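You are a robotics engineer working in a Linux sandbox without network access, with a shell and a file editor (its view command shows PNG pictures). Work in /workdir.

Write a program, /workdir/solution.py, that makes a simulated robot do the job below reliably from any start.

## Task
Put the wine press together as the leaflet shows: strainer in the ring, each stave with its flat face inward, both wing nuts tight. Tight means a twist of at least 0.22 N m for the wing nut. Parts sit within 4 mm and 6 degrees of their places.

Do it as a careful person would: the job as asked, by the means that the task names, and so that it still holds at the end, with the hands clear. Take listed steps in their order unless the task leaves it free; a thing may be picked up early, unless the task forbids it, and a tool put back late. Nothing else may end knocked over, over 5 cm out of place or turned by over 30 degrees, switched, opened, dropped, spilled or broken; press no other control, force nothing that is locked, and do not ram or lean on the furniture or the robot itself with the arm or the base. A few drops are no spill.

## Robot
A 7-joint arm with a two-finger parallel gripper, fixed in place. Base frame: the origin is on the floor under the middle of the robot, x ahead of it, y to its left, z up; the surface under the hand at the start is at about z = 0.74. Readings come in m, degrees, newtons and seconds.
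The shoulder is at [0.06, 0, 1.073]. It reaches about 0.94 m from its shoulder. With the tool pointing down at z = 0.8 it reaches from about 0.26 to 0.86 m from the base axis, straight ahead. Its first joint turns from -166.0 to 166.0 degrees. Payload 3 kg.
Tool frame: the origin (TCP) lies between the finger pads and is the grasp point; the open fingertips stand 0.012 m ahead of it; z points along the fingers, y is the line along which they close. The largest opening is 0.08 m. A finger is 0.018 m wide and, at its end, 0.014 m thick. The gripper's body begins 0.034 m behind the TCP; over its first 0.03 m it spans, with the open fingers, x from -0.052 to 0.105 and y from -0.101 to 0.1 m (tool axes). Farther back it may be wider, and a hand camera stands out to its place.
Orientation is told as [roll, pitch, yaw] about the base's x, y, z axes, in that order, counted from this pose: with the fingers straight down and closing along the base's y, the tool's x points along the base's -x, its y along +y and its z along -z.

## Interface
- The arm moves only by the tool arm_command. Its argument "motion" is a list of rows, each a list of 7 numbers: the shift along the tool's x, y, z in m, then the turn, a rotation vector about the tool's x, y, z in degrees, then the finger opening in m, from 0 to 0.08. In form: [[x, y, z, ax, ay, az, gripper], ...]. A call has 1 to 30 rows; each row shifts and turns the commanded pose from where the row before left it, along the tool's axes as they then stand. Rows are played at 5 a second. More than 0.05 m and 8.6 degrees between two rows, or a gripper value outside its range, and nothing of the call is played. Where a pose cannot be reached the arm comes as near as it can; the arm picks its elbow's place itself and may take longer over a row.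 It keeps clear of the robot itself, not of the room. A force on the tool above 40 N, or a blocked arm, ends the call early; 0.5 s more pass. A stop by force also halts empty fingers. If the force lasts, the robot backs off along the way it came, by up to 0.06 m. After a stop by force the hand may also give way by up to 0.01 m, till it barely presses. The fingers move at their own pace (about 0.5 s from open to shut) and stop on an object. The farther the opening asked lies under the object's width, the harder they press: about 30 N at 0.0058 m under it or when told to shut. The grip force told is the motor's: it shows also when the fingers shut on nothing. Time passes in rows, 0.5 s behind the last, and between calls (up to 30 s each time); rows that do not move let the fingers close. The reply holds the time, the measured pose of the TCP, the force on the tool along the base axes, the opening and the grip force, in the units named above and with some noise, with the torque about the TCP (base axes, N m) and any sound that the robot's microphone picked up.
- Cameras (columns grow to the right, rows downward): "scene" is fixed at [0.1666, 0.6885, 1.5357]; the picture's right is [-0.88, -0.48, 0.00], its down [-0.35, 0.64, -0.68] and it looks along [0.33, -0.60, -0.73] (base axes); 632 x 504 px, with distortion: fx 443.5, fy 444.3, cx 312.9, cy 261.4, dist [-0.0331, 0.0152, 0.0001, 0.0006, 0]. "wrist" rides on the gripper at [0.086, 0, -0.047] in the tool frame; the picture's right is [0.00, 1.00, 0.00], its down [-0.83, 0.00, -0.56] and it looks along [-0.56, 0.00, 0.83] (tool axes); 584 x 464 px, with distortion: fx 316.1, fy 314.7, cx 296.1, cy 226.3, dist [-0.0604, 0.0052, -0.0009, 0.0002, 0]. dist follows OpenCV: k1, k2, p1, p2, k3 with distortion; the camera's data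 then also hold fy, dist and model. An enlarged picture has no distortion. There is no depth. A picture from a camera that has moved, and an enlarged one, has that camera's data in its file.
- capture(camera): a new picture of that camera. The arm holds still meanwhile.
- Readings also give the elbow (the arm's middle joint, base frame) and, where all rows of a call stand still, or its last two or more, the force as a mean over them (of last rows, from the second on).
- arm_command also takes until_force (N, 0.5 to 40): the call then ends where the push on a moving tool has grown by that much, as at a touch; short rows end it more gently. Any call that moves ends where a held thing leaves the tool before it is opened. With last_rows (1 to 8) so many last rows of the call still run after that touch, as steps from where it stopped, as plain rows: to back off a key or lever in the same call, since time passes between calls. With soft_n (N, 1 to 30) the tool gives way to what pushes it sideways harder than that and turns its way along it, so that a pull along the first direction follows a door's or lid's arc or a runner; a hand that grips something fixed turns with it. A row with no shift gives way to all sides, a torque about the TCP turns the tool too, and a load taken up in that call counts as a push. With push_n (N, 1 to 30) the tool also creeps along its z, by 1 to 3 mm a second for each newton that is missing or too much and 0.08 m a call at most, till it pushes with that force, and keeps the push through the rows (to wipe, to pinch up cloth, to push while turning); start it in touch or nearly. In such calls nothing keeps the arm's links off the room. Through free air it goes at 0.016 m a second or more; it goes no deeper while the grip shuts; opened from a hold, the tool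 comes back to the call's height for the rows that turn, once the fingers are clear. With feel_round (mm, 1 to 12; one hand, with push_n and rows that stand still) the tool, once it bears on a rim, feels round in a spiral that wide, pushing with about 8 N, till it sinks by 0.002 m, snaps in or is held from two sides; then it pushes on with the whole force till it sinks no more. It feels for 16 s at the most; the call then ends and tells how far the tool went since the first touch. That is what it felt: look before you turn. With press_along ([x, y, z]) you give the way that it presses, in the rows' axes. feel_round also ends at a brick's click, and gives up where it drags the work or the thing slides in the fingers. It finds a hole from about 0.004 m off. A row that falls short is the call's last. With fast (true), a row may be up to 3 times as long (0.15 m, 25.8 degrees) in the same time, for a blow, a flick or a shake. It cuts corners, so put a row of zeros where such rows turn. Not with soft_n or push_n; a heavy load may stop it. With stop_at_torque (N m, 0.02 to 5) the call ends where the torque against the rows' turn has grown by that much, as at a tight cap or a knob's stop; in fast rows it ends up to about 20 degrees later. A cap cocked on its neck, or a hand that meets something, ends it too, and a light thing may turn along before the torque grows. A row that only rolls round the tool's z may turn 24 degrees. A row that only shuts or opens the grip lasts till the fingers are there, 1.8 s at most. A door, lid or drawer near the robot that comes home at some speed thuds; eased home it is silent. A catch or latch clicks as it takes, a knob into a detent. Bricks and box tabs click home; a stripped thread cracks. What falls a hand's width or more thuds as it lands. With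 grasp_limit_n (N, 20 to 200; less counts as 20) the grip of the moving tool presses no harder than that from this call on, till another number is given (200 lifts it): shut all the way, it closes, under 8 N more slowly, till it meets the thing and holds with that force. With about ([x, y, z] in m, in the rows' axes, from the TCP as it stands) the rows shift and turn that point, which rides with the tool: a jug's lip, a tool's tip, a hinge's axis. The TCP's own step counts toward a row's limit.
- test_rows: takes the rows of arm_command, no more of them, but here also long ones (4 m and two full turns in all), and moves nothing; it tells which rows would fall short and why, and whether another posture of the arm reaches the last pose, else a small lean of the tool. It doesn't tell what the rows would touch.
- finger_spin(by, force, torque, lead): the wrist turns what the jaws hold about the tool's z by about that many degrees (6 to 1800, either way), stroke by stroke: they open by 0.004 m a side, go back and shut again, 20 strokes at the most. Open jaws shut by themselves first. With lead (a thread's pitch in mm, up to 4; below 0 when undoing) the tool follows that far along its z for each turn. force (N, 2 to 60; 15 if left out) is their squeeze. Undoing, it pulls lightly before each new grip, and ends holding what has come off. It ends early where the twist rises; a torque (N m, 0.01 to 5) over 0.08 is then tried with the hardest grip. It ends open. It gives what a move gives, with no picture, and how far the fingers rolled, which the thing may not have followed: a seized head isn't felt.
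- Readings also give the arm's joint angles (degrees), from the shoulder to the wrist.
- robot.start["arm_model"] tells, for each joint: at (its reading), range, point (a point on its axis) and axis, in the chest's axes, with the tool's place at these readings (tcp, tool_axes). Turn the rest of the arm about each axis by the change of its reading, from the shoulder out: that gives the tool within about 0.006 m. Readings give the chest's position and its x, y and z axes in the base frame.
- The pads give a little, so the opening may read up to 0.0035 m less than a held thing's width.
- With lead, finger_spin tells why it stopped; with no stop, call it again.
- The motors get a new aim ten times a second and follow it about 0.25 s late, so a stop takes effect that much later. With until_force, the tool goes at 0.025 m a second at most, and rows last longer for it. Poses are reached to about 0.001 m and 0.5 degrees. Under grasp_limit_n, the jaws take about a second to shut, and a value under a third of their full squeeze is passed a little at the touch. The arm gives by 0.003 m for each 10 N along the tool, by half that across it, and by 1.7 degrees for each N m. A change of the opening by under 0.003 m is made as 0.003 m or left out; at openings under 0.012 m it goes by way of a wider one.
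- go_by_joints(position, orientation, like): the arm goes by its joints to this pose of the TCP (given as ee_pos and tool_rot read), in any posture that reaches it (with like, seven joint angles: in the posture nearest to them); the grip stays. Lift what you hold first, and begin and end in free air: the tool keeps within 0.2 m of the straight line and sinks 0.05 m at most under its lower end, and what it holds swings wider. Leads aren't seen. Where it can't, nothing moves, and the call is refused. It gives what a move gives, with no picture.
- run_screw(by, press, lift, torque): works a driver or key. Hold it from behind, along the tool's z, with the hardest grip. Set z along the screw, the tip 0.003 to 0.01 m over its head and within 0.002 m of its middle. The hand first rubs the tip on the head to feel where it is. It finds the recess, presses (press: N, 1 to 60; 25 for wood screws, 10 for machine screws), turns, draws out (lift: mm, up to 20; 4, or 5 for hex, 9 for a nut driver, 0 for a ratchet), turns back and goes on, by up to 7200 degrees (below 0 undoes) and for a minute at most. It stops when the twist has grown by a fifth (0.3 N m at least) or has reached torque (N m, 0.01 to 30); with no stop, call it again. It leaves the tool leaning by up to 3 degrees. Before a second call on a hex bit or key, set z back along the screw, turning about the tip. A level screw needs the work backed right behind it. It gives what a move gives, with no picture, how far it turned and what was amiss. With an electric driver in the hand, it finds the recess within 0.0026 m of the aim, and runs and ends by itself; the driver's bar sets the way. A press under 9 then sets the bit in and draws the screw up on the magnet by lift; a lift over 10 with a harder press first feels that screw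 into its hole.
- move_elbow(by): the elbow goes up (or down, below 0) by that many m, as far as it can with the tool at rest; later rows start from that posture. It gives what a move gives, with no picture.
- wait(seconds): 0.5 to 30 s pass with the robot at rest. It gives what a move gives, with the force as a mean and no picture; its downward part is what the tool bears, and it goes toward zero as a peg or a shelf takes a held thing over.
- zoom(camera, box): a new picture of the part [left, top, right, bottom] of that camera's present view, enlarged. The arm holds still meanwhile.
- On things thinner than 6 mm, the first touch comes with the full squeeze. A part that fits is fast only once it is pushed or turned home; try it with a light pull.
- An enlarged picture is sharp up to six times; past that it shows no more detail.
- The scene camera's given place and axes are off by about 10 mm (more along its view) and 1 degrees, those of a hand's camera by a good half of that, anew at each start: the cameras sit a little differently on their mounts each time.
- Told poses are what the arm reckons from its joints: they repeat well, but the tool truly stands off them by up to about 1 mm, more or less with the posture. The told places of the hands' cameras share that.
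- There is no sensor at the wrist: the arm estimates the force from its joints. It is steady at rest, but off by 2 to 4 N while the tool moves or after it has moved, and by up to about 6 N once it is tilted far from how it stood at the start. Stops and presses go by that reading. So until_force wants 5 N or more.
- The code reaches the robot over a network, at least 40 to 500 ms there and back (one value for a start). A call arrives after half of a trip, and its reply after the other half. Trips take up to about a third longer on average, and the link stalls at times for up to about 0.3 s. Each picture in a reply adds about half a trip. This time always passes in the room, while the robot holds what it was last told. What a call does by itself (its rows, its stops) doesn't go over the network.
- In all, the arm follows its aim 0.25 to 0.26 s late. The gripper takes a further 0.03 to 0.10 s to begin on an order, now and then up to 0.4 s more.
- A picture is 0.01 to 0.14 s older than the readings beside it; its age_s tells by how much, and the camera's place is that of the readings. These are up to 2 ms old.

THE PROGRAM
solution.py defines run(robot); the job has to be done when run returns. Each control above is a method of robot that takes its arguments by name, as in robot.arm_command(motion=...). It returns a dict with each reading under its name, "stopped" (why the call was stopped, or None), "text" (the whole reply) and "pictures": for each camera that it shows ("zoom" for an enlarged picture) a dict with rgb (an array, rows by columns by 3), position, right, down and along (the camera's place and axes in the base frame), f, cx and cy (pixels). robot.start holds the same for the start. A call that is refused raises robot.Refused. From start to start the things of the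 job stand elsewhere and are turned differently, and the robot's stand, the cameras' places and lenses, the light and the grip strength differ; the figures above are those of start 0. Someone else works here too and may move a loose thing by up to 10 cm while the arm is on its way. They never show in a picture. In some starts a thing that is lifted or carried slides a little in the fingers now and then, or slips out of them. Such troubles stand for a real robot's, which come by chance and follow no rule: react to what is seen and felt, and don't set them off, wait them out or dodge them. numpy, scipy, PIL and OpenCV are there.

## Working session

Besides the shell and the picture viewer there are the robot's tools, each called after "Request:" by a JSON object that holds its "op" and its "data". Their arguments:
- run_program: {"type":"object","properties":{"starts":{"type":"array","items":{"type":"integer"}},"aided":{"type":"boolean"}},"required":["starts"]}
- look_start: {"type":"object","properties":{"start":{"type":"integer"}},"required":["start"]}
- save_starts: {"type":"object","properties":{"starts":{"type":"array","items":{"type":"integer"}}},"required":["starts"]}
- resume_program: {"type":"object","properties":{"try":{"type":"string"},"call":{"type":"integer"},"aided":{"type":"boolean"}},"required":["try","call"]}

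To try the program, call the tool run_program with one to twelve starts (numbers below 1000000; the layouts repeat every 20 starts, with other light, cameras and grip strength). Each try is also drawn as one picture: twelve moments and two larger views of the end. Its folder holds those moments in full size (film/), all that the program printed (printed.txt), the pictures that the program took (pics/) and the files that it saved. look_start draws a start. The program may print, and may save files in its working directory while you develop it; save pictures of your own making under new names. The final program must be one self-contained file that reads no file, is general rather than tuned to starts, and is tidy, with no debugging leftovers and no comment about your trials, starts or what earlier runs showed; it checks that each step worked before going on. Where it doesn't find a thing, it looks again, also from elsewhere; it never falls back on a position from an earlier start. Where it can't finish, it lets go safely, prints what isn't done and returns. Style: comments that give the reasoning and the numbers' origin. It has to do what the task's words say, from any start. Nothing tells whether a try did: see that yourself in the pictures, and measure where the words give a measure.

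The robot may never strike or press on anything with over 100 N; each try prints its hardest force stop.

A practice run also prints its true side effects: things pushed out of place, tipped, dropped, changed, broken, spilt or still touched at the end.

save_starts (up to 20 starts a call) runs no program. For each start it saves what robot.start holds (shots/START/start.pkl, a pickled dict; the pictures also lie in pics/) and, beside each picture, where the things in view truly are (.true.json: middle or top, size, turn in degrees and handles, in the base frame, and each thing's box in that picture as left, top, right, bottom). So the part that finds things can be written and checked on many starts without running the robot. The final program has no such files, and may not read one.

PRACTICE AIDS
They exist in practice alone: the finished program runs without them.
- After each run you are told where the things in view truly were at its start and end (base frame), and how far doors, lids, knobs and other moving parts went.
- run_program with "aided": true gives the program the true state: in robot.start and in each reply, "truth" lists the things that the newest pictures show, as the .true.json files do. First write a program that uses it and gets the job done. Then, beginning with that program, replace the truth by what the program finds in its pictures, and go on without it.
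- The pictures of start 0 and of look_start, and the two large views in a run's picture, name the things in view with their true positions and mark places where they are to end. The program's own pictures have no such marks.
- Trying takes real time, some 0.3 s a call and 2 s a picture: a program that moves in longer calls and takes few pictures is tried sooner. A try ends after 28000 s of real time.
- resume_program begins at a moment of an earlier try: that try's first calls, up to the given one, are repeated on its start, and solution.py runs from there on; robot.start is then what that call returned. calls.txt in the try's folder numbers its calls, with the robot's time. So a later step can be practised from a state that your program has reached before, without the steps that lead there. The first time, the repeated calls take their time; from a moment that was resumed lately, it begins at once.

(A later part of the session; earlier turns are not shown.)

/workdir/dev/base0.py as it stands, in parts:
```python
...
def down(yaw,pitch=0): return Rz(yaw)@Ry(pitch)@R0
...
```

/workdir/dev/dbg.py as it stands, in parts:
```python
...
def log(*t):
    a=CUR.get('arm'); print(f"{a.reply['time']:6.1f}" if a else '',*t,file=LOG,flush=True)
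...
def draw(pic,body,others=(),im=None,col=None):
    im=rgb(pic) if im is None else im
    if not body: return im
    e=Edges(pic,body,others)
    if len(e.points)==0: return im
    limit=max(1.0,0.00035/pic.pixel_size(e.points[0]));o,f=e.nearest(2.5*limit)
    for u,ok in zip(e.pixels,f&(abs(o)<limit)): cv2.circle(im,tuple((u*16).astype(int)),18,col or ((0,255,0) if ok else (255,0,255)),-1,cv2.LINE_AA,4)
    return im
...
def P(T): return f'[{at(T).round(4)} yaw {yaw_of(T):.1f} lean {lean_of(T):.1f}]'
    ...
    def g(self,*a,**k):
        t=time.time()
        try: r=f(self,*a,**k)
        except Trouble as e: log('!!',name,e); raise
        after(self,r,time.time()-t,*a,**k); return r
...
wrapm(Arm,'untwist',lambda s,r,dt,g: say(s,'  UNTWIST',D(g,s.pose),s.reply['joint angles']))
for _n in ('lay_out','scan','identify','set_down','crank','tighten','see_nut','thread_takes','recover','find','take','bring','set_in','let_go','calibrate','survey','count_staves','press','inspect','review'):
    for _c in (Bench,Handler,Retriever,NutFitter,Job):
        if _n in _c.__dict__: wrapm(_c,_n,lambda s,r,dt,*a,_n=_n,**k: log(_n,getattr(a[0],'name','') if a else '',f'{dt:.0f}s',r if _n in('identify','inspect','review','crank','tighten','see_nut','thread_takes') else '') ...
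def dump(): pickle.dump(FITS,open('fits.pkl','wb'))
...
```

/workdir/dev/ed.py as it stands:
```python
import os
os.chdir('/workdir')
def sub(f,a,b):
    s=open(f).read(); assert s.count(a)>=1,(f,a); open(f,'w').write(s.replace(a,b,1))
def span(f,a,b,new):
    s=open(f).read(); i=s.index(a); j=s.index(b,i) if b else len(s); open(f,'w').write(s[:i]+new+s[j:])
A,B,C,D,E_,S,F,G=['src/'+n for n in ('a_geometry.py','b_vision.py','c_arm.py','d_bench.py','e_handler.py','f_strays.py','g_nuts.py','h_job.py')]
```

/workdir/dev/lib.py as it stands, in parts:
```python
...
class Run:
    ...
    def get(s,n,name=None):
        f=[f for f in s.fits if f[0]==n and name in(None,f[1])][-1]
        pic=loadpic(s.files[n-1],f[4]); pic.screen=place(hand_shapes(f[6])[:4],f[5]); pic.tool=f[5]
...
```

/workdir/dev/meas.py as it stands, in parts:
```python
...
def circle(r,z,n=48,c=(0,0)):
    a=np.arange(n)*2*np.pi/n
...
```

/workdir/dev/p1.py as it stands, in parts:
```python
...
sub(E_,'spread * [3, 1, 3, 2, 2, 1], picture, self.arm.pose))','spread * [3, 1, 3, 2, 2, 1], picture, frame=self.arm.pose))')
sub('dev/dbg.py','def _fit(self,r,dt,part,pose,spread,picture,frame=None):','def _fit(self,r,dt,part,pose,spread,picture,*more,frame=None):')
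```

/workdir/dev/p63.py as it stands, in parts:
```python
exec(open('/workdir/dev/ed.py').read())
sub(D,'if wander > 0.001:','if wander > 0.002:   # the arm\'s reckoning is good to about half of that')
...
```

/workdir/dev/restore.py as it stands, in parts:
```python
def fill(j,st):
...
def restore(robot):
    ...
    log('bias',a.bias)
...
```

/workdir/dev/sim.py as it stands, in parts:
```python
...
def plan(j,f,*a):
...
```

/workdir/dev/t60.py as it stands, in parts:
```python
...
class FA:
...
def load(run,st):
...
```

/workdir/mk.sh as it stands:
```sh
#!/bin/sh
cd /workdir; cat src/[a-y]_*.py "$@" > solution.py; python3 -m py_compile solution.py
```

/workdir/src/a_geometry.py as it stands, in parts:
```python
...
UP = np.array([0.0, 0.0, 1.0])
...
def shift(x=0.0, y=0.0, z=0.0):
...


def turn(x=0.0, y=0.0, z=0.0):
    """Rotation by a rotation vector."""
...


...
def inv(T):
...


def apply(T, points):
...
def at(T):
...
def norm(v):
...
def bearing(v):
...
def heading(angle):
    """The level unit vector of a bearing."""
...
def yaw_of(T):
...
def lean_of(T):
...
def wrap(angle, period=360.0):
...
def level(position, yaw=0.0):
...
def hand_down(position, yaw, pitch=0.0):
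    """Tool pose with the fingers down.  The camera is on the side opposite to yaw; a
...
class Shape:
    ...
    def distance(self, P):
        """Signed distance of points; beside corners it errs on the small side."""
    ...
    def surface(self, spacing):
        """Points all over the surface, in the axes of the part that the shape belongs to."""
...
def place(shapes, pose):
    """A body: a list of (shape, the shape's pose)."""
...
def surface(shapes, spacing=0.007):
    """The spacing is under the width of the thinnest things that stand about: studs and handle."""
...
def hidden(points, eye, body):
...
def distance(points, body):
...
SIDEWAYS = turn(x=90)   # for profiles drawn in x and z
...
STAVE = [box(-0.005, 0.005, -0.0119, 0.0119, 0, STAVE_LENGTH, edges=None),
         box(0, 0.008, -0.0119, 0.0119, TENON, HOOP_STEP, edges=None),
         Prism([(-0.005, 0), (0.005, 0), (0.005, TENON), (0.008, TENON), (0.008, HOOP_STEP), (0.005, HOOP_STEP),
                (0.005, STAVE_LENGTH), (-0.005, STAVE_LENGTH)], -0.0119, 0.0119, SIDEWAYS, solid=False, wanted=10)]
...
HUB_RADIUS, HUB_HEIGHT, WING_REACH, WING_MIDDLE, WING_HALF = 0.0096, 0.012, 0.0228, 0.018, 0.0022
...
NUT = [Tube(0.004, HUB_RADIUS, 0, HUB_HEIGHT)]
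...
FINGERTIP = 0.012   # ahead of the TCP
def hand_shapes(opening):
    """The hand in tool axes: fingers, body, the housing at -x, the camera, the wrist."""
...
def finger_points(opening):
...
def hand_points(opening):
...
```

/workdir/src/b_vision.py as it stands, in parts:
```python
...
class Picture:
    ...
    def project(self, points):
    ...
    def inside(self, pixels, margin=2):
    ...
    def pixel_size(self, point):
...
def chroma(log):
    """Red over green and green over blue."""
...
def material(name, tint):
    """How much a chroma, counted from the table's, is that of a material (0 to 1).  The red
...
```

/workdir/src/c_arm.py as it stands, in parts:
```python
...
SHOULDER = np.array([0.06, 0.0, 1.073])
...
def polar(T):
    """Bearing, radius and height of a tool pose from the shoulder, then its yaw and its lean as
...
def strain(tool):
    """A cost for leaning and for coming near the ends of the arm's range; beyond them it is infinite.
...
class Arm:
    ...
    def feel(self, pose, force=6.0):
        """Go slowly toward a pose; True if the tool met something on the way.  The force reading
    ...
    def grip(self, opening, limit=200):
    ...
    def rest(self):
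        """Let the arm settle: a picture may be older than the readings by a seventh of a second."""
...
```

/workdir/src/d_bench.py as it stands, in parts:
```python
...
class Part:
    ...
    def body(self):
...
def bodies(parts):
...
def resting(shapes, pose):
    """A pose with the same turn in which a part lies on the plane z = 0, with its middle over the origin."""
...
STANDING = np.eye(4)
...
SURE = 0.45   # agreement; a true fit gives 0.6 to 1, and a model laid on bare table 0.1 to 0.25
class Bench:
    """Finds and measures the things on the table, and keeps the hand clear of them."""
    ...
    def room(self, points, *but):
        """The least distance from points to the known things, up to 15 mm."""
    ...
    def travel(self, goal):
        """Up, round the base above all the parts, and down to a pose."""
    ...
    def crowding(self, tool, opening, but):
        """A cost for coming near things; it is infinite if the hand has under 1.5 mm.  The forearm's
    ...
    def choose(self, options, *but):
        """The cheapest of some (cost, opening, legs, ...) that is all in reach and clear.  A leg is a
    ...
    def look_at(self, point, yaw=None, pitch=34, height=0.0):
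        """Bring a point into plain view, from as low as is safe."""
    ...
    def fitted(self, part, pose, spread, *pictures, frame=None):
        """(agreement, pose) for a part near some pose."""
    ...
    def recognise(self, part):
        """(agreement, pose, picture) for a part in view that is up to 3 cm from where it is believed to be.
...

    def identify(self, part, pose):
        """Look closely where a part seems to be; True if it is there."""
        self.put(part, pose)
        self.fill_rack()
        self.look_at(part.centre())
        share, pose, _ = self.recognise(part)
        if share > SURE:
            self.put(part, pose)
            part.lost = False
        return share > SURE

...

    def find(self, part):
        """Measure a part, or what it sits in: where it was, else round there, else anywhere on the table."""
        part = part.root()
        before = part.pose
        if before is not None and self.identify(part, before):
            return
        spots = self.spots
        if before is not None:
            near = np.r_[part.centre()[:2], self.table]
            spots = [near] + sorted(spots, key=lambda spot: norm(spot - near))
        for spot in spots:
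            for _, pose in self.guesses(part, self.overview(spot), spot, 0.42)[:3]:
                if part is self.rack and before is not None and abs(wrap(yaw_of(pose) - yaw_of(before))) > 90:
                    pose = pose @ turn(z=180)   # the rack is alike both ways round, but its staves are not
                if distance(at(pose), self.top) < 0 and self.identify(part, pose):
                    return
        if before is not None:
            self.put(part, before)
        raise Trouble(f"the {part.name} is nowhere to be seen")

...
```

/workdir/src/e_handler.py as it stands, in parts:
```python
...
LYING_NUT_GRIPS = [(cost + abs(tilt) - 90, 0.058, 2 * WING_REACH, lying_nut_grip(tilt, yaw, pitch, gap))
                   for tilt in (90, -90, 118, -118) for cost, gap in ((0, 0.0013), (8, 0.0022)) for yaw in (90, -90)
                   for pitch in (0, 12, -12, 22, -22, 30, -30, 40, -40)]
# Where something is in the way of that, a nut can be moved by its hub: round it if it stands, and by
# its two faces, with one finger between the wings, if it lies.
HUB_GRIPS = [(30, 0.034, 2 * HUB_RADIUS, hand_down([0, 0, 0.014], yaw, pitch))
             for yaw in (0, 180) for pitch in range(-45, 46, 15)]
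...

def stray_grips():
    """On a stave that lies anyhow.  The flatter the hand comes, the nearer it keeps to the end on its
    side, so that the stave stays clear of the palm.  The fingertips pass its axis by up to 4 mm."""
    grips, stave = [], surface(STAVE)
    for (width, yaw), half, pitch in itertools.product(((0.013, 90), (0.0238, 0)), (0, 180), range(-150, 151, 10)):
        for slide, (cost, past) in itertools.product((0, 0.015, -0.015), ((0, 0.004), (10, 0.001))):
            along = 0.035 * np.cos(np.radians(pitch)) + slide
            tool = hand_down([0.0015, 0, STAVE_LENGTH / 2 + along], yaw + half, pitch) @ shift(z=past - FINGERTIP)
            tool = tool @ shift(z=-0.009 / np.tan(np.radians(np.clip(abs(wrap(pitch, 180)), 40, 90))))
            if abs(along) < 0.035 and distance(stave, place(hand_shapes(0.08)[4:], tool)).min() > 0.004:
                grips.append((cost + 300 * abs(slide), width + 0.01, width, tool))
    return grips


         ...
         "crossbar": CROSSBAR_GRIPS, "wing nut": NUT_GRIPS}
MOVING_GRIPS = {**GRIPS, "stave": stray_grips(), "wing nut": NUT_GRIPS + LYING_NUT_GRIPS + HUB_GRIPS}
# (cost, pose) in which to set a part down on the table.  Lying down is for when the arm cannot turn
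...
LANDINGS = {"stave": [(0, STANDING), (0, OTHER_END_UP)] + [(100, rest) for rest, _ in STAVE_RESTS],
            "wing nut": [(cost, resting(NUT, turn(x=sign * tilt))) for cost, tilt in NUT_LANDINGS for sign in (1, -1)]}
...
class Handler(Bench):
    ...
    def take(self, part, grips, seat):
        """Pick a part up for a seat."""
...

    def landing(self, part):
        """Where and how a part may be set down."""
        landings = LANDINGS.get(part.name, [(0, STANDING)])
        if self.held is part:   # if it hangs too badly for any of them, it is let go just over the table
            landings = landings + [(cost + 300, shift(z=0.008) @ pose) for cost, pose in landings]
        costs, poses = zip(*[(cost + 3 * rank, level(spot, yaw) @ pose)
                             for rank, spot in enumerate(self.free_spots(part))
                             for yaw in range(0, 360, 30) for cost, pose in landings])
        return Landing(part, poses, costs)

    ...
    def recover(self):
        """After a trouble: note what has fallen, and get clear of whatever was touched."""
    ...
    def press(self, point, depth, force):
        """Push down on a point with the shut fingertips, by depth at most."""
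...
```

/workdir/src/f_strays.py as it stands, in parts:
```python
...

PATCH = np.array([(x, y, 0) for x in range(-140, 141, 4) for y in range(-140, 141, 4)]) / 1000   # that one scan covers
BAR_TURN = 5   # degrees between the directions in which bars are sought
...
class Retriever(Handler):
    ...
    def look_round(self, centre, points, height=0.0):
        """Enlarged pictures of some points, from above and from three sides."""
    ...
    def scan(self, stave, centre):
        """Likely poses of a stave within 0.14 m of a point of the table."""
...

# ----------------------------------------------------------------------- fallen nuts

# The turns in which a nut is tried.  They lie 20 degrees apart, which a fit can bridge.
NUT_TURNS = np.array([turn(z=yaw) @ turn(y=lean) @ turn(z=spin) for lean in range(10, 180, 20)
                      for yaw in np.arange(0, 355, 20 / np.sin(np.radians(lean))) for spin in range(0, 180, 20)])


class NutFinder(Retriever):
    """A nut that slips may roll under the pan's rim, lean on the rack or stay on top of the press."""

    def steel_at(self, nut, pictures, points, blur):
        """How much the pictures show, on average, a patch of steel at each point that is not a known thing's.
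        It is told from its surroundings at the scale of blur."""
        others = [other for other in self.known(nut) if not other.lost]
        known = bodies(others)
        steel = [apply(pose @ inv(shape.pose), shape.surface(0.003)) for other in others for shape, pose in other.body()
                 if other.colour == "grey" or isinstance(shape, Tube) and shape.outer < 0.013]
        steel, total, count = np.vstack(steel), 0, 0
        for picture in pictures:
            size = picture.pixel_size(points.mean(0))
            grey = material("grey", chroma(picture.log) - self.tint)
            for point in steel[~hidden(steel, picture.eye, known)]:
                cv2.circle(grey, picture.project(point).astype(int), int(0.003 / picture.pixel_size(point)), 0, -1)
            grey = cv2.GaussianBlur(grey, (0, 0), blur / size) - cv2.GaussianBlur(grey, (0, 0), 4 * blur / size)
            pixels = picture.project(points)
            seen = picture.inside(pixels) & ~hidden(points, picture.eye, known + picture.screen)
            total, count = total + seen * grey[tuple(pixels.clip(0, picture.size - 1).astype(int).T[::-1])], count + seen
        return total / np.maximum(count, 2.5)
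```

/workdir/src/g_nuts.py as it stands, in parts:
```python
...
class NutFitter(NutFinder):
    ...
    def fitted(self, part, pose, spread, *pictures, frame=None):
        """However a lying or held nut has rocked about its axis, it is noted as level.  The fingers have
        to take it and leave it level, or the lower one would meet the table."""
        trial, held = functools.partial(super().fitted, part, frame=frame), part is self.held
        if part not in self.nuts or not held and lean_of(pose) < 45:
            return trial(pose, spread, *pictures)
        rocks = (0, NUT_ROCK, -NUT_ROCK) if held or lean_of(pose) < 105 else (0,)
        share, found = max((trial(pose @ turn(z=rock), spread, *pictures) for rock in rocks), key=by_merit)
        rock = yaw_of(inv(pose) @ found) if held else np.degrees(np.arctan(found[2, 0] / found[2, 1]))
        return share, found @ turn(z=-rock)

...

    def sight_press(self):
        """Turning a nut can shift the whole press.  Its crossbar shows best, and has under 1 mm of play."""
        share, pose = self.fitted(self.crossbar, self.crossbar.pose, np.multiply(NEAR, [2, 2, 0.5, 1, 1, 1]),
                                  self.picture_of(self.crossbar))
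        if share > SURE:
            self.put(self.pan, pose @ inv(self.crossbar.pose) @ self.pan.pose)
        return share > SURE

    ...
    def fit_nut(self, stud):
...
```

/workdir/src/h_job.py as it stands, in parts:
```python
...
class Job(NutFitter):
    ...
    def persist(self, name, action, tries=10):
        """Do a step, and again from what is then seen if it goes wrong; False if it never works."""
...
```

```bash
cd /workdir; cat > dev/p70.py <<'EOF'
exec(open('/workdir/dev/ed.py').read())
span(S,"# The turns in which a nut is tried.",None,'''# The turns in which a nut is tried.  They lie 20 degrees apart, which a fit can bridge.
NUT_TURNS = np.array([turn(z=yaw) @ turn(y=lean) @ turn(z=spin) for lean in range(10, 180, 20)
                      for yaw in np.arange(0, 355, 20 / np.sin(np.radians(lean))) for spin in range(0, 180, 20)])
NUT_SURE = 0.62   # agreement; its few short edges find as much as 0.6 on other things


def lattice(reach, cell):
    """A cube of points round the origin."""
    span = np.arange(-round(reach / cell), round(reach / cell) + 1) * cell
    return np.stack(np.meshgrid(span, span, span, indexing="ij"), -1)


def nut_poses(steel, cell, count):
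    """Poses, from the middle of a cube of cells, in which most of a nut lies where steel is seen."""
    points = lattice(0.027, 0.003).reshape(-1, 3) + 0.0015 * np.array([1, 0, 1])
    points = points[distance(points, place(NUT, STANDING)) < 0]
    middle = points.mean(0)
    strides = np.array([len(steel) ** 2, len(steel), 1])
    places = np.rint(lattice(0.009, cell).reshape(-1, 3) / cell).astype(int)
    cells = (places + len(steel) // 2) @ strides
    scores = np.array([steel.ravel()[cells[:, None] + np.rint(apply(way, points - middle) / cell).astype(int) @ strides]
                       .mean(1) for way in NUT_TURNS])
    best = np.argsort(-scores.max(1))[:count]
    return [shift(*cell * places[scores[k].argmax()]) @ NUT_TURNS[k] @ shift(*-middle) for k in best]


class NutFinder(Retriever):
    """A nut that slips may roll under the pan's rim, lean on the rack or stay on top of the press."""

    def steel_at(self, nut, pictures, points, blur):
        """How much the pictures show, on average, steel at each point that is not a known thing's.  It is
        told from its surroundings at the scale of blur."""
        others = [other for other in self.known(nut) if not other.lost]
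        known, total, count = bodies(others), 0, 0
        steel = np.vstack([apply(other.pose, shape.surface(0.003)) for other in others for shape in other.shapes
                           if other.colour == "grey" or isinstance(shape, Tube) and shape.outer < 0.013])
        for picture in pictures:
            size = picture.pixel_size(points.mean(0))
            grey = material("grey", chroma(picture.log) - self.tint)
            for point in steel[~hidden(steel, picture.eye, known)]:
                cv2.circle(grey, picture.project(point).astype(int), int(0.003 / picture.pixel_size(point)), 0, -1)
            grey = cv2.GaussianBlur(grey, (0, 0), blur / size) - cv2.blur(grey, (int(0.1 / size),) * 2)
            pixels = picture.project(points)
            seen = picture.inside(pixels) & ~hidden(points, picture.eye, known + picture.screen)
            columns, rows = pixels.clip(0, picture.size - 1).astype(int).T
            total, count = total + seen * grey[rows, columns], count + seen
        return total / np.maximum(count, 2.5)

    def nut_spots(self, nut, centre):
        """Likely places of a nut within 0.14 m of a point of the table, on it or on the things there."""
        corners = np.vstack([centre + 1.2 * PATCH, centre + 0.7 * PATCH + 0.19 * UP])
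        pictures = self.look_round(centre + 0.06 * UP, corners, self.table + 0.36)
        points = np.vstack([centre + PATCH + UP * z for z in np.arange(0.008, 0.21, 0.004)])
        known = bodies(other for other in self.known(nut) if not other.lost)
        gaps = np.minimum(distance(points, known), points[:, 2] - self.table)
        points = points[(0.003 < gaps) & (gaps < 0.02) & (distance(points, self.fixtures) > 0.01)]
        scores, spots = self.steel_at(nut, pictures, points, 0.008), []
        while scores.max() > 0.15 and len(spots) < 2:   # a nut in plain view makes 0.4
            spots.append(points[scores.argmax()])
            scores[norm(points - spots[-1]) < 0.03] = 0
        return spots

    def examine(self, nut, point):
        """Measure from all sides a nut that lies anyhow near a point; False if there is none."""
        pictures, cell = self.look_round(point, point + lattice(0.025, 0.025).reshape(-1, 3)), 0.0015
        cube = lattice(0.036, cell)
        steel = self.steel_at(nut, pictures, point + cube.reshape(-1, 3), 0.001).reshape(cube.shape[:3])
        trials = [Bench.fitted(self, nut, shift(*point) @ pose, [0.0015] * 3 + [8] * 3, *pictures)
                  for pose in nut_poses(steel, cell, 12)]
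        share, pose = Bench.fitted(self, nut, max(trials, key=by_merit)[1], [0.0007] * 3 + [3] * 3, *pictures)
        if share > 0.55:
            nut.pose, nut.lost, nut.askew = pose, False, True
        return share > 0.55
''')
EOF
python3 dev/p70.py; cd dev; cat > t61.py <<'EOF'
from t60 import *
j,groups=load('039','038_start43'); nut=j.nuts[0]; nut.lost=True
for centre,ps in zip((np.array([.553,.17,j.table]),at(j.pan.pose)),groups):
    j.look_round=lambda *a:ps
    t=time.time(); print(j.nut_spots(nut,centre),time.time()-t)
j.look_round=lambda *a:groups[2]
f0=Bench.fitted
def f(s,part,pose,spread,*p,**k):
    r=f0(s,part,pose,spread,*p,**k); print(round(r[0],2),at(pose),pose[:3,0].round(2),pose[:3,2].round(2),'->',at(r[1]),r[1][:3,0].round(2),r[1][:3,2].round(2)); return r
Bench.fitted=f
t=time.time(); print(j.examine(nut,np.array([.529,.222,.76])),time.time()-t)
cv2.imwrite('/workdir/v/a.jpg',np.vstack([np.hstack([draw(p,nut.body(),bodies(j.known(nut))) for p in groups[2][i:i+2]]) for i in (0,2)]))
EOF
python3 t61.py
```

```text
[array([0.529 , 0.222 , 0.7596])] 2.379929780960083
[array([0.3675, 0.3327, 0.9436]), array([0.4595, 0.2847, 0.9316])] 4.296570777893066
0.83 [0.5212 0.2218 0.751 ] [-0.03  0.69  0.72] [ 0.89 -0.31  0.34] -> [0.5222 0.2196 0.7487] [-0.09  0.83  0.54] [ 0.89 -0.18  0.42]
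0.32 [0.5207 0.2235 0.7585] [0.22 0.6  0.77] [ 0.94 -0.34  0.  ] -> [0.5198 0.2246 0.7565] [0.19 0.56 0.8 ] [ 0.96 -0.29 -0.02]
0.29 [0.5236 0.2248 0.7525] [ 0.16 -0.3  -0.94] [ 0.44 -0.83  0.34] -> [0.5274 0.224  0.7503] [ 0.35 -0.46 -0.82] [ 0.39 -0.73  0.57]
0.29 [0.5212 0.2244 0.754 ] [-0.02  0.47  0.88] [ 0.71 -0.61  0.34] -> [0.5196 0.2196 0.7529] [-0.16  0.57  0.81] [ 0.88 -0.28  0.38]
0.83 [0.5227 0.2214 0.7483] [-0.23  0.77  0.59] [ 0.72 -0.27  0.64] -> [0.5222 0.2196 0.7487] [-0.09  0.83  0.54] [ 0.89 -0.18  0.43]
0.83 [0.5212 0.2218 0.7525] [0.13 0.87 0.47] [ 0.89 -0.31  0.34] -> [0.5222 0.2196 0.7487] [-0.09  0.83  0.54] [ 0.89 -0.18  0.43]
0.34 [0.5227 0.2259 0.754 ] [0.22 0.66 0.72] [ 0.71 -0.61  0.34] -> [0.5231 0.224  0.75  ] [0.08 0.75 0.66] [ 0.84 -0.41  0.37]
0.64 [0.5244 0.2239 0.7483] [-0.17  0.67  0.72] [ 0.53 -0.56  0.64] -> [0.5225 0.2198 0.7489] [-0.11  0.82  0.57] [ 0.87 -0.2   0.45]
0.57 [0.5187 0.219  0.7555] [-0.    0.64  0.77] [1. 0. 0.] -> [0.5213 0.2199 0.7497] [-0.08  0.82  0.57] [ 0.91 -0.17  0.37]
0.32 [0.5207 0.2235 0.7585] [0.3  0.81 0.5 ] [ 0.94 -0.34  0.  ] -> [0.5215 0.2237 0.7529] [0.16 0.79 0.59] [ 0.92 -0.33  0.2 ]
0.35 [0.5187 0.222  0.7525] [-0.    0.34  0.94] [1. 0. 0.] -> [0.5193 0.222  0.7497] [-0.07  0.53  0.84] [ 0.98 -0.11  0.15]
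0.31 [0.5229 0.2209 0.7483] [ 0.44 -0.47 -0.77] [ 0.53 -0.56  0.64] -> [0.5257 0.2235 0.7487] [ 0.36 -0.46 -0.81] [ 0.55 -0.6   0.58]
0.83 [0.5222 0.2196 0.7487] [-0.09  0.83  0.54] [ 0.89 -0.18  0.42] -> [0.5222 0.2196 0.7487] [-0.09  0.83  0.54] [ 0.89 -0.18  0.42]
True 8.713860988616943
```

View /workdir/v/a.jpg

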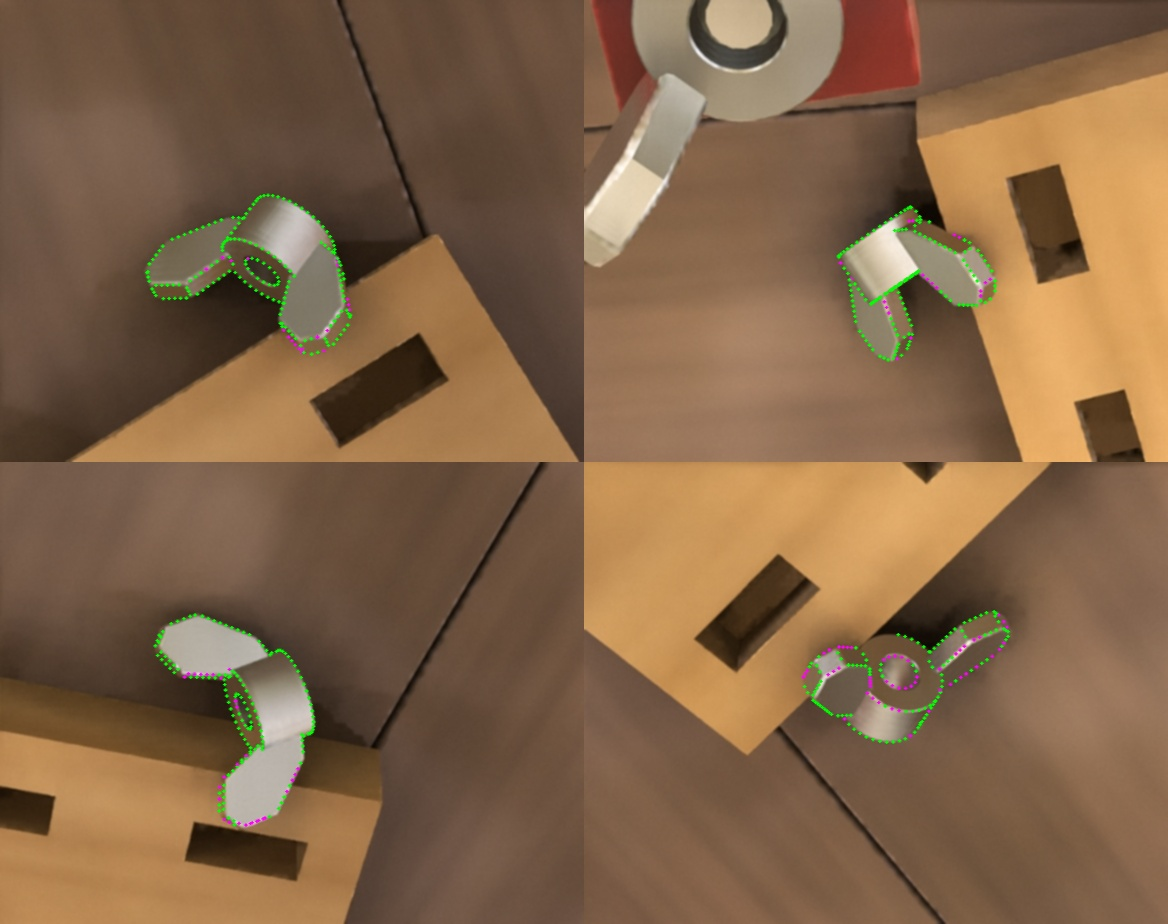

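```bash
cd /workdir; cat > dev/p71.py <<'EOF'
exec(open('/workdir/dev/ed.py').read())
sub(S,"PATCH = np.array([(x, y, 0) for x in range(-140, 141, 4) for y in range(-140, 141, 4)]) / 1000   # that one scan covers",
"# The points round a spot of the table that one scan covers.\nPATCH = np.array([(x, y, 0) for x in range(-140, 141, 4) for y in range(-140, 141, 4)]) / 1000")
span(S,"    def find(self, part):","\n\n# ----------------------------------------------------------------------- fallen nuts",'''    def search(self, part, centre):
        """Look for a part round a point of the table; True if it is there."""
        return any(self.identify(part, pose) for pose in self.scan(part, centre))

    def find(self, part):
        """Small parts are sought where they fell, then by the two things that they can lean on."""
        if part.shapes not in (STAVE, NUT) or part.pose is None:
            return super().find(part)
        if part.carrier:
            super().find(part.carrier)
        fell = part.pose
        if (part.shapes is NUT or not part.lost) and self.identify(part, fell):
            return
        part.carrier, part.lost, scanned = None, True, []
        for centre in (at(fell), at(self.rack.pose), at(self.pan.pose)):
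            centre = np.r_[centre[:2], self.table]
            if all(norm(centre - other) > 0.04 for other in scanned):
                if self.search(part, centre):
                    return
                scanned.append(centre)
        part.pose = fell
        super().find(part)
''')
sub(S,"NUT_SURE = 0.62   # agreement; its few short edges find as much as 0.6 on other things\n","")
sub(S,'''class NutFinder(Retriever):''','''def nut_pinches():
    """Grips from all sides on a nut that lies anyhow: round its hub, on the hub's faces, across the tips, and
    on a wing's faces or edges.  The fingertips pass the middle of what they hold by 5 or 2 mm."""
    holds = [(2 * HUB_RADIUS, shift(z=0.006) @ turn(z=yaw)) for yaw in (0, 25, -25)]
    holds += [(0.0145, shift(z=0.007) @ SIDEWAYS), (2 * WING_REACH, shift(z=WING_MIDDLE) @ turn(z=90))]
    for x in (0.017, -0.017):
        holds += [(2 * WING_HALF, shift(x, 0, 0.016)), (0.018, shift(x, 0, 0.014) @ SIDEWAYS)]
    grips, nut = [], surface(NUT, 0.002)
    for (width, hold), roll, half, (cost, past) in itertools.product(holds, range(0, 360, 15), (0, 180),
                                                                     ((0, 0.005), (15, 0.002))):
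        tool = hold @ turn(y=roll) @ turn(z=half) @ shift(z=past - FINGERTIP)
        if distance(nut, place(hand_shapes(width + 0.006)[:4], tool)).min() > 0:   # no other part of it is in the way
            grips.append((cost, width + 0.016, width, tool))
    return grips


NUT_PINCHES = nut_pinches()


class NutFinder(Retriever):''')
span(S,"        trials = [Bench.fitted(self, nut, shift(*point)",None,'''        nut.askew = True
        _, nut.pose = max((self.fitted(nut, shift(*point) @ pose, [0.0015] * 3 + [8] * 3, *pictures)
                           for pose in nut_poses(steel, cell, 12)), key=by_merit)
        nut.askew = self.room(nut.cloud(), nut) < 0.002   # by itself it can only lie in the usual ways
        share, nut.pose = self.fitted(nut, nut.pose, [0.0007] * 3 + [3] * 3, *pictures)
        twins = [other for other in self.known(nut) if other in self.nuts and not other.lost]
        # Wrong turns of a nut reach an agreement of 0.35.
        nut.lost = share < 0.5 or any(norm(twin.centre() - nut.centre()) < 0.01 for twin in twins)
        return not nut.lost

    def identify(self, part, pose):
        if part not in self.nuts:
            return super().identify(part, pose)
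        part.pose, part.askew = pose, False
        self.look_at(part.centre())
        share, part.pose, _ = self.recognise(part)
        part.lost = share < 0.65   # in one picture, a nut that leans on something fits the usual ways up to 0.6
        return not part.lost or share > SURE and self.examine(part, part.centre())

    def search(self, part, centre):
        if part not in self.nuts:
            return super().search(part, centre)
        return any(self.examine(part, spot) for spot in self.nut_spots(part, centre))

    def lift(self):
        """A nut is first drawn outward, if some of the press overhangs it."""
        if self.held in self.nuts:
            outward, cloud = heading(bearing(self.held.centre() - self.pan.centre())), self.held.cloud()
            shaft = np.vstack([cloud + z * UP for z in np.arange(0.01, 0.06, 0.005)])
            by = next((by for by in np.arange(0, 0.05, 0.005) if self.room(shaft + by * outward) > 0.001), 0)
            if by:
                self.arm.feel(shift(*(by + 0.003) * outward + 0.001 * UP) @ self.arm.aim)
        super().lift()

    def set_down(self, part):
        """A nut that the usual grips cannot get at is shifted to a free spot just as it lies."""
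        if part in self.nuts and self.held is not part:
            try:
                self.take(part, MOVING_GRIPS[part.name], self.landing(part))
            except Stuck:
                self.take(part, NUT_PINCHES, self.landing(part, [(0, shift(z=0.005) @ resting(NUT, part.pose))]))
        super().set_down(part)
''')
span(E_,"# Where something is in the way of that, a nut can be moved by its hub","\n\ndef stray_grips","")
sub(E_,"NUT_GRIPS + LYING_NUT_GRIPS + HUB_GRIPS","NUT_GRIPS + LYING_NUT_GRIPS")
span(E_,"    def landing(self, part):","        costs, poses = zip",'''    def landing(self, part, landings=None):
        """Where and how a part may be set down."""
        landings = landings or LANDINGS.get(part.name, [(0, STANDING)])
        if self.held is part:   # if it hangs too badly for any of them, it is let go just over the table
            as_it_hangs = [(300, resting(NUT, part.pose))] if part in self.nuts else []
            landings = landings + [(cost + 300, shift(z=0.006) @ pose) for cost, pose in landings + as_it_hangs]
''')
sub(F,"if part not in self.nuts or not held and lean_of(pose) < 45:","if part not in self.nuts or part.askew or not held and lean_of(pose) < 45:")
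span(F,"    def identify(self, part, pose):","    def sight_press",'''    def find(self, part):
        super().find(part)
        if part in self.nuts and lean_of(part.pose) < 15:
            part.carrier = next((stud for stud in self.studs if norm(at(stud.pose) - at(part.pose)) < 0.015), None)

''')
sub('dev/dbg.py',"'lay_out','scan',","'lay_out','scan','examine','nut_spots',")
sub('dev/dbg.py',"Retriever,NutFitter","Retriever,NutFinder,NutFitter")
sub('dev/dbg.py',"_n in('identify',","_n in('examine','nut_spots','identify',")
EOF
python3 dev/p71.py; sed -n '/^LYING_NUT_GRIPS/,/^def stray/p' src/e_handler.py
cd dev; cat > t62.py <<'EOF'
from t60 import *
import sim
from sim import plan
print(len(NUT_PINCHES), {w:sum(g[2]==w for g in NUT_PINCHES) for w in {g[2] for g in NUT_PINCHES}})
for name in ('038_start43','038_start44'):
    st=pickle.load(open(f'/workdir/dev/state_{name}.pkl','rb'))
    j=fill(Job(sim.FA(hand_down([.45,.1,1.1],20),.08)),st); nut=j.nuts[0]
    if name.endswith('43'):
        x,z=np.array([-0.09,0.83,0.54]),np.array([0.89,-0.18,0.42]); z/=norm(z); x-=z*(x@z); x/=norm(x)
        nut.pose=shift(.5222,.2196,.7487); nut.pose[:3,:3]=np.c_[x,np.cross(z,x),z]
    print(name,at(nut.pose),lean_of(nut.pose),norm((nut.centre()-at(j.pan.pose))[:2]),j.room(nut.cloud(),nut))
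    t=time.time(); plan(j,j.choose_grip,nut,MOVING_GRIPS[nut.name],j.landing(nut)); print(time.time()-t)
    plan(j,j.choose_grip,nut,NUT_PINCHES,j.landing(nut,[(0, shift(z=0.005) @ resting(NUT, nut.pose))])); print(time.time()-t)
EOF
time python3 t62.py
```

```text
LYING_NUT_GRIPS = [(cost + abs(tilt) - 90, 0.058, 2 * WING_REACH, lying_nut_grip(tilt, yaw, pitch, gap))
                   for tilt in (90, -90, 118, -118) for cost, gap in ((0, 0.0013), (8, 0.0022)) for yaw in (90, -90)
                   for pitch in (0, 12, -12, 22, -22, 30, -30, 40, -40)]


def stray_grips():
592 {0.0456: 96, 0.0145: 24, 0.0192: 288, 0.018: 56, 0.0044: 128}
038_start43 [0.5222 0.2196 0.7487] 65.17733624568187 0.23873571775086277 -0.001121159319098567
  stuck 6768 13.6
13.88570785522461
  stuck 432 0.6
14.624635219573975
038_start44 [0.4103 0.3171 0.9257] 0.0 0.10385550943222235 -0.0003865805366907865
  options 31248 1.3 s cost 0 open 0.058 [[0.47, 11.84, -2.05, 9.79], [0.51, 7.99, -1.39, 9.9]]
2.232243299484253
  options 4248 0.5 s cost 0 open 0.0204 [[0.48, -76.15, -0.0, -0.0], [0.51, -86.09, -0.0, -0.0]]
3.066697359085083
real	0m20.688s
user	0m20.742s
sys	0m0.128s
```

```bash
cd /workdir/dev; cat > t63.py <<'EOF'
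from t60 import *
import sim
from sim import plan
def case(name):
    st=pickle.load(open(f'/workdir/dev/state_{name}.pkl','rb'))
    j=fill(Job(sim.FA(hand_down([.45,.1,1.1],20),.08)),st); nut=next(n for n in j.nuts if n.carrier is None)
    if name.endswith('43'):
        x,z=np.array([-0.09,0.83,0.54]),np.array([0.89,-0.18,0.42]); z/=norm(z); x-=z*(x@z); x/=norm(x)
        nut.pose=shift(.5222,.2196,.7487); nut.pose[:3,:3]=np.c_[x,np.cross(z,x),z]
    return j,nut
if __name__=='__main__':
  for name in ('038_start43','038_start44'):
    j,nut=case(name)
    print(name,at(nut.pose),lean_of(nut.pose),norm((nut.centre()-at(j.pan.pose))[:2]),j.room(nut.cloud(),nut))
    rows=[]
    for c,o,w,h in NUT_PINCHES:
        T=nut.pose@h
        if T[2,2]<-.45:
            p=apply(T,hand_points(o)); f=apply(T,finger_points(w)); fo=apply(T,finger_points(o))
            rows.append((min(j.room(p,nut),p[:,2].min()-j.table),w,c,j.room(f,nut),j.room(fo,nut),j.room(p,nut),p[:,2].min()-j.table,strain(T),j.crowding(T,o,[nut]),*polar(T)[3:].round()))
    for r in sorted(rows,reverse=True)[:14]: print(np.array(r))
EOF
time python3 t63.py
```

```text
038_start43 [0.5222 0.2196 0.7487] 65.17733624568187 0.23873571775086277 -0.001121159319098567
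[ -0.0049   0.0145  15.      -0.0021  -0.0022  -0.0022  -0.0049      inf      inf  59.       4.     -32.    ]
[  -0.0049    0.0145   15.       -0.0021   -0.0022   -0.0022   -0.0049       inf       inf -121.        4.      -32.    ]
[  -0.0051    0.018    15.       -0.0048   -0.0051   -0.0051    0.0085       inf       inf -126.       -9.      -24.    ]
[ -0.0051   0.018   15.      -0.0048  -0.0051  -0.0051   0.0085  11.3377      inf  54.      -9.     -24.    ]
[  -0.006     0.018    15.       -0.0069   -0.0047   -0.006     0.0064       inf       inf -133.      -33.       -4.    ]
[ -0.006    0.018   15.      -0.0069  -0.0047  -0.006    0.0064   3.3437      inf  47.     -33.      -4.    ]
[  -0.006     0.018    15.       -0.0061   -0.005    -0.006     0.0083       inf       inf -130.      -22.      -14.    ]
[ -0.006    0.018   15.      -0.0061  -0.005   -0.006    0.0083   2.854       inf  50.     -22.     -14.    ]
[ -0.006    0.018   15.      -0.0057  -0.006   -0.006    0.0034   4.4464      inf  43.     -44.       8.    ]
[ -0.0062   0.018    0.      -0.0059  -0.0046  -0.0062   0.0013   4.4464      inf  43.     -44.       8.    ]
[  -0.0068    0.018     0.       -0.0063   -0.005    -0.0068    0.0038       inf       inf -133.      -33.       -4.    ]
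[ -0.0068   0.018    0.      -0.0063  -0.005   -0.0068   0.0038   3.3437      inf  47.     -33.      -4.    ]
[ -0.0069   0.018   15.      -0.0067  -0.0057  -0.0061  -0.0069   5.7027      inf  39.     -53.      20.    ]
[ -0.0075   0.0145   0.      -0.0042  -0.0037  -0.0037  -0.0075      inf      inf  58.       4.     -32.    ]
038_start44 [0.4095 0.2801 0.7503] 90.21033522911208 0.10049663543046305 0.005595490968289436
[  0.0034   0.018   15.       0.0097   0.0094   0.0075   0.0034   4.5      2.5304 -54.      36.      27.    ]
[ -0.0031   0.018   15.       0.0088   0.0084  -0.0027  -0.0031   3.0001      inf 126.      24.      18.    ]
[ -0.0041   0.018   15.       0.0088   0.0084  -0.0041   0.005    3.0001      inf -54.      24.      18.    ]
[ -0.0042   0.0145   0.      -0.0034  -0.0042  -0.0042   0.0041   1.5001      inf 124.      13.       8.    ]
[ -0.0048   0.0145   0.      -0.0034  -0.0042  -0.0048   0.0041   1.5001      inf -56.      13.       8.    ]
[ -0.006    0.0145  15.      -0.003   -0.006   -0.006    0.007    1.5001      inf 124.      13.       8.    ]
[ -0.006    0.0145  15.      -0.003   -0.006   -0.006    0.007    1.5001      inf -56.      13.       8.    ]
[ -0.0063   0.018   15.       0.0105   0.0109  -0.002   -0.0063   6.          inf -53.      48.      36.    ]
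[ -0.0063   0.0145   0.      -0.0068  -0.0063  -0.0063   0.0063   0.021       inf 123.       0.      -0.    ]
[ -0.0063   0.0145   0.      -0.0068  -0.0063  -0.0063   0.0063   0.021       inf -57.       0.      -0.    ]
[ -0.0066   0.0145  15.      -0.0068  -0.0063  -0.0066   0.0093   0.021       inf 123.       0.      -0.    ]
[ -0.0066   0.0145  15.      -0.0068  -0.0063  -0.0066   0.0093   0.021       inf -57.       0.      -0.    ]
[ -0.0073   0.0145  15.      -0.0061  -0.0073  -0.0073   0.007    2.5527      inf -57.     -12.      -8.    ]
[ -0.0075   0.0145   0.      -0.0068  -0.0075  -0.0075   0.0041   2.6482      inf -57.     -12.      -8.    ]
real	0m5.944s
user	0m6.064s
sys	0m0.064s
```

```bash
cd /workdir; cat > dev/p72.py <<'EOF'
exec(open('/workdir/dev/ed.py').read())
span(S,"def nut_pinches():","class NutFinder",'''def pinches(pose):
    """Grips on the hub or on a wing of a nut that lies anyhow.  Both pads have to meet it with their flats, at
    points so nearly opposite that friction keeps it from turning: within 22 degrees."""
    points = apply(pose, surface(NUT, 0.0015))
    aims = apply(pose, [(0, 0, 0.006), (0, 0, WING_MIDDLE), (0.017, 0, 0.015), (-0.017, 0, 0.015)])
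    for aim, yaw, pitch, aside, past in itertools.product(aims, range(0, 180, 10), range(-60, 61, 15),
                                                          (0, 0.005, -0.005), (0.006, 0.003, 0, -0.003)):
        tool = hand_down(aim, yaw, pitch) @ shift(aside, 0, past - FINGERTIP)
        local = apply(inv(tool), points)
        inset = np.minimum(0.009 - np.abs(local[:, 0]), FINGERTIP - local[:, 2])   # from the pads' edges
        local, inset = local[inset > -0.001], inset[inset > -0.001]
        if len(local):
            low, high = local[:, 1].min(), local[:, 1].max()
            this, other = (local[(inset > 0.0015) & (np.abs(local[:, 1] - y) < 0.0007), ::2] for y in (low, high))
            slant = np.min(norm(this[:, None] - other), initial=1) / max(high - low, 0.001)
            if slant < 0.4 and high - low > 0.004:
                for half in (0, 180):
                    yield (50 * slant - 2000 * past, round(high - low + 0.014, 3), round(high - low, 3),
                           inv(pose) @ tool @ shift(y=(low + high) / 2) @ turn(z=half))


''')
sub(S,'''                self.take(part, NUT_PINCHES, self.landing(part, [(0, shift(z=0.005) @ resting(NUT, part.pose))]))''',
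'''                grips = [(cost, opening, width, hold) for cost, opening, width, hold in pinches(part.pose)
                         if self.crowding(part.pose @ hold, opening, [part]) < np.inf]
                self.take(part, grips, self.landing(part, [(0, shift(z=0.005) @ resting(NUT, part.pose))]))''')
EOF
python3 dev/p72.py; cd dev; cat > t64.py <<'EOF'
from t63 import *
def tryit(j,nut):
    t=time.time(); G=list(pinches(nut.pose)); t1=time.time()-t
    g=[x for x in G if j.crowding(nut.pose@x[3],x[1],[nut])<np.inf]; print(len(G),len(g),round(t1,1),round(time.time()-t,1))
    j.last=None
    plan(j,j.choose_grip,nut,g,j.landing(nut,[(0, shift(z=0.005) @ resting(NUT, nut.pose))]))
    if j.last: print('   grip',j.last[3][:3],apply(j.last[3][3],[0,0,FINGERTIP]))
if __name__=='__main__':
  for name in ('038_start43','038_start44'):
    j,nut=case(name); tryit(j,nut)
EOF
time python3 t64.py
```

```text
2360 41 0.7 8.2
  options 1476 2.5 s cost -2 open 0.051 [[0.51, 26.06, 6.59, -13.48], [0.48, 79.14, 14.73, -2.83], [0.48, 16.57, -8.55, 28.75]]
   grip (np.float64(-2.3403097211150286), np.float64(0.051), np.float64(0.037)) [-0.0106 -0.003   0.008 ]
5086 2 0.9 36.3
  options 72 0.6 s cost 7 open 0.04 [[0.45, -45.51, 32.1, 31.53], [0.53, 27.03, -20.45, 40.09], [0.51, -70.51, 28.28, 10.01]]
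   grip (np.float64(7.267087623926807), np.float64(0.04), np.float64(0.026)) [ 0.0144 -0.0021  0.0122]
real	0m50.457s
user	0m50.246s
sys	0m0.133s
```

```bash
cd /workdir; cat > dev/e12.py <<'EOF'

def run(robot):
    t=time.time()
    j=restore(robot)
    nut=next(n for n in j.nuts if n.carrier is None); nut.lost=True
    j.arm.opening=0.08
    def fetch():
        log('===== fetch',j.setbacks)
        if j.held is None: j.find(nut)
        log('NUT',P(nut.pose),nut.askew)
        j.set_down(nut)
    def drop(p):
        def go():
            log('===== drop',p)
            if j.held is None:
                j.find(nut)
                if lean_of(nut.pose)>30: j.set_down(nut)
                j.take(nut,MOVING_GRIPS[nut.name],j.landing(nut))
            opts=[(0,.058,[[level(p,y)@turn(x=a)@shift(z=-.012)@inv(j.grasp)]]) for y in range(0,360,15) for a in (0,20,-20)]
            j.travel(j.choose(opts)[2][0][0]); j.arm.rest(); j.arm.grip(.08); j.arm.width=0; j.recover()
        return go
    c=at(j.pan.pose); side=min((yaw_of(j.pan.pose)+s for s in (90,-90)),key=lambda w:abs(wrap(w-bearing(SHOULDER-c))))
    try:
        ok=j.persist('fetch',fetch,4); print('first',ok)
        for p in PLACES(j,c,side):
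            if not ok: break
            j.persist('drop',drop(p),3); ok=j.persist('fetch',fetch,4); print(p,ok)
        if ok: print(j.persist('nut',lambda:j.fit_nut(next(s for s in j.studs if all(n.carrier is not s for n in j.nuts))),4))
    except Exception: print(traceback.format_exc()[-1200:])
    dump(); print('real',round(time.time()-t))
PLACES=lambda j,c,side:[c+.105*heading(side+20)+.15*UP, c+.085*heading(side-15)+.175*UP, c+.068*heading(side)+.175*UP]
EOF
./mk.sh dev/dbg.py dev/state.py dev/restore.py dev/e12.py
```

```text
(no output)
```

Request:
{"op": "resume_program", "data": {"try": "038_start43", "call": 978}}

```text
start 43: the program ran to its end; ended at 2116 s after 150 calls; force stops 0; side effects: none; picture: runs/040_start43/film.png
truly, at the start (base frame, m): press pan middle [0.348, 0.367, 0.838], turned -41.0 degrees; stave ring middle [0.142, 0.472, 0.75], turned 125.0 degrees; round strainer middle [0.503, 0.492, 0.756], turned -24.0 degrees; oak stave middle [0.542, 0.245, 0.798], turned -124.0 degrees; oak stave middle [0.589, 0.214, 0.798], turned -124.0 degrees; oak stave middle [0.636, 0.183, 0.798], turned -124.0 degrees; oak stave middle [0.682, 0.152, 0.798], turned -124.0 degrees; oak stave middle [0.571, 0.288, 0.798], turned -124.0 degrees; oak stave middle [0.618, 0.257, 0.798], turned -124.0 degrees; oak stave middle [0.664, 0.226, 0.798], turned -124.0 degrees; oak stave middle [0.711, 0.195, 0.798], turned -124.0 degrees; oak stave middle [0.6, 0.331, 0.798], turned -124.0 degrees; oak stave middle [0.646, 0.301, 0.798], turned -124.0 degrees; oak stave middle [0.693, 0.27, 0.798], turned -124.0 degrees; oak stave middle [0.74, 0.239, 0.798], turned -124.0 degrees; basket hoop middle [-0.017, 0.652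, 0.749], turned 17.0 degrees
truly, at the end (base frame, m): press pan middle [0.349, 0.367, 0.838], turned -41.0 degrees; stave ring middle [0.356, 0.376, 0.795], turned 109.0 degrees; round strainer middle [0.356, 0.376, 0.801], turned -35.0 degrees; oak stave middle [0.375, 0.321, 0.842], turned -71.0 degrees; oak stave middle [0.318, 0.332, 0.842], turned -131.0 degrees; oak stave middle [0.312, 0.414, 0.842], turned 139.0 degrees; oak stave middle [0.345, 0.318, 0.842], turned -100.0 degrees; oak stave middle [0.301, 0.356, 0.842], turned -161.0 degrees; oak stave middle [0.336, 0.431, 0.842], turned 109.0 degrees; oak stave middle [0.394, 0.42, 0.842], turned 49.0 degrees; oak stave middle [0.299, 0.386, 0.842], turned 169.0 degrees; oak stave middle [0.367, 0.433, 0.842], turned 79.0 degrees; oak stave middle [0.411, 0.395, 0.842], turned 19.0 degrees; basket hoop middle [0.356, 0.375, 0.887], turned -49.0 degrees; press crossbar middle [0.356, 0.375, 0.943], turned -41.0 degrees; wing nut middle [0.463, 0.248, 0.748], turned 32.0 degrees
fetch: the hand met something on its way to the wing nut
fetch: the fingers did not close on the wing nut
fetch: the fingers did not close on the wing nut
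fetch: the fingers did not close on the wing nut
first False
real 311
```

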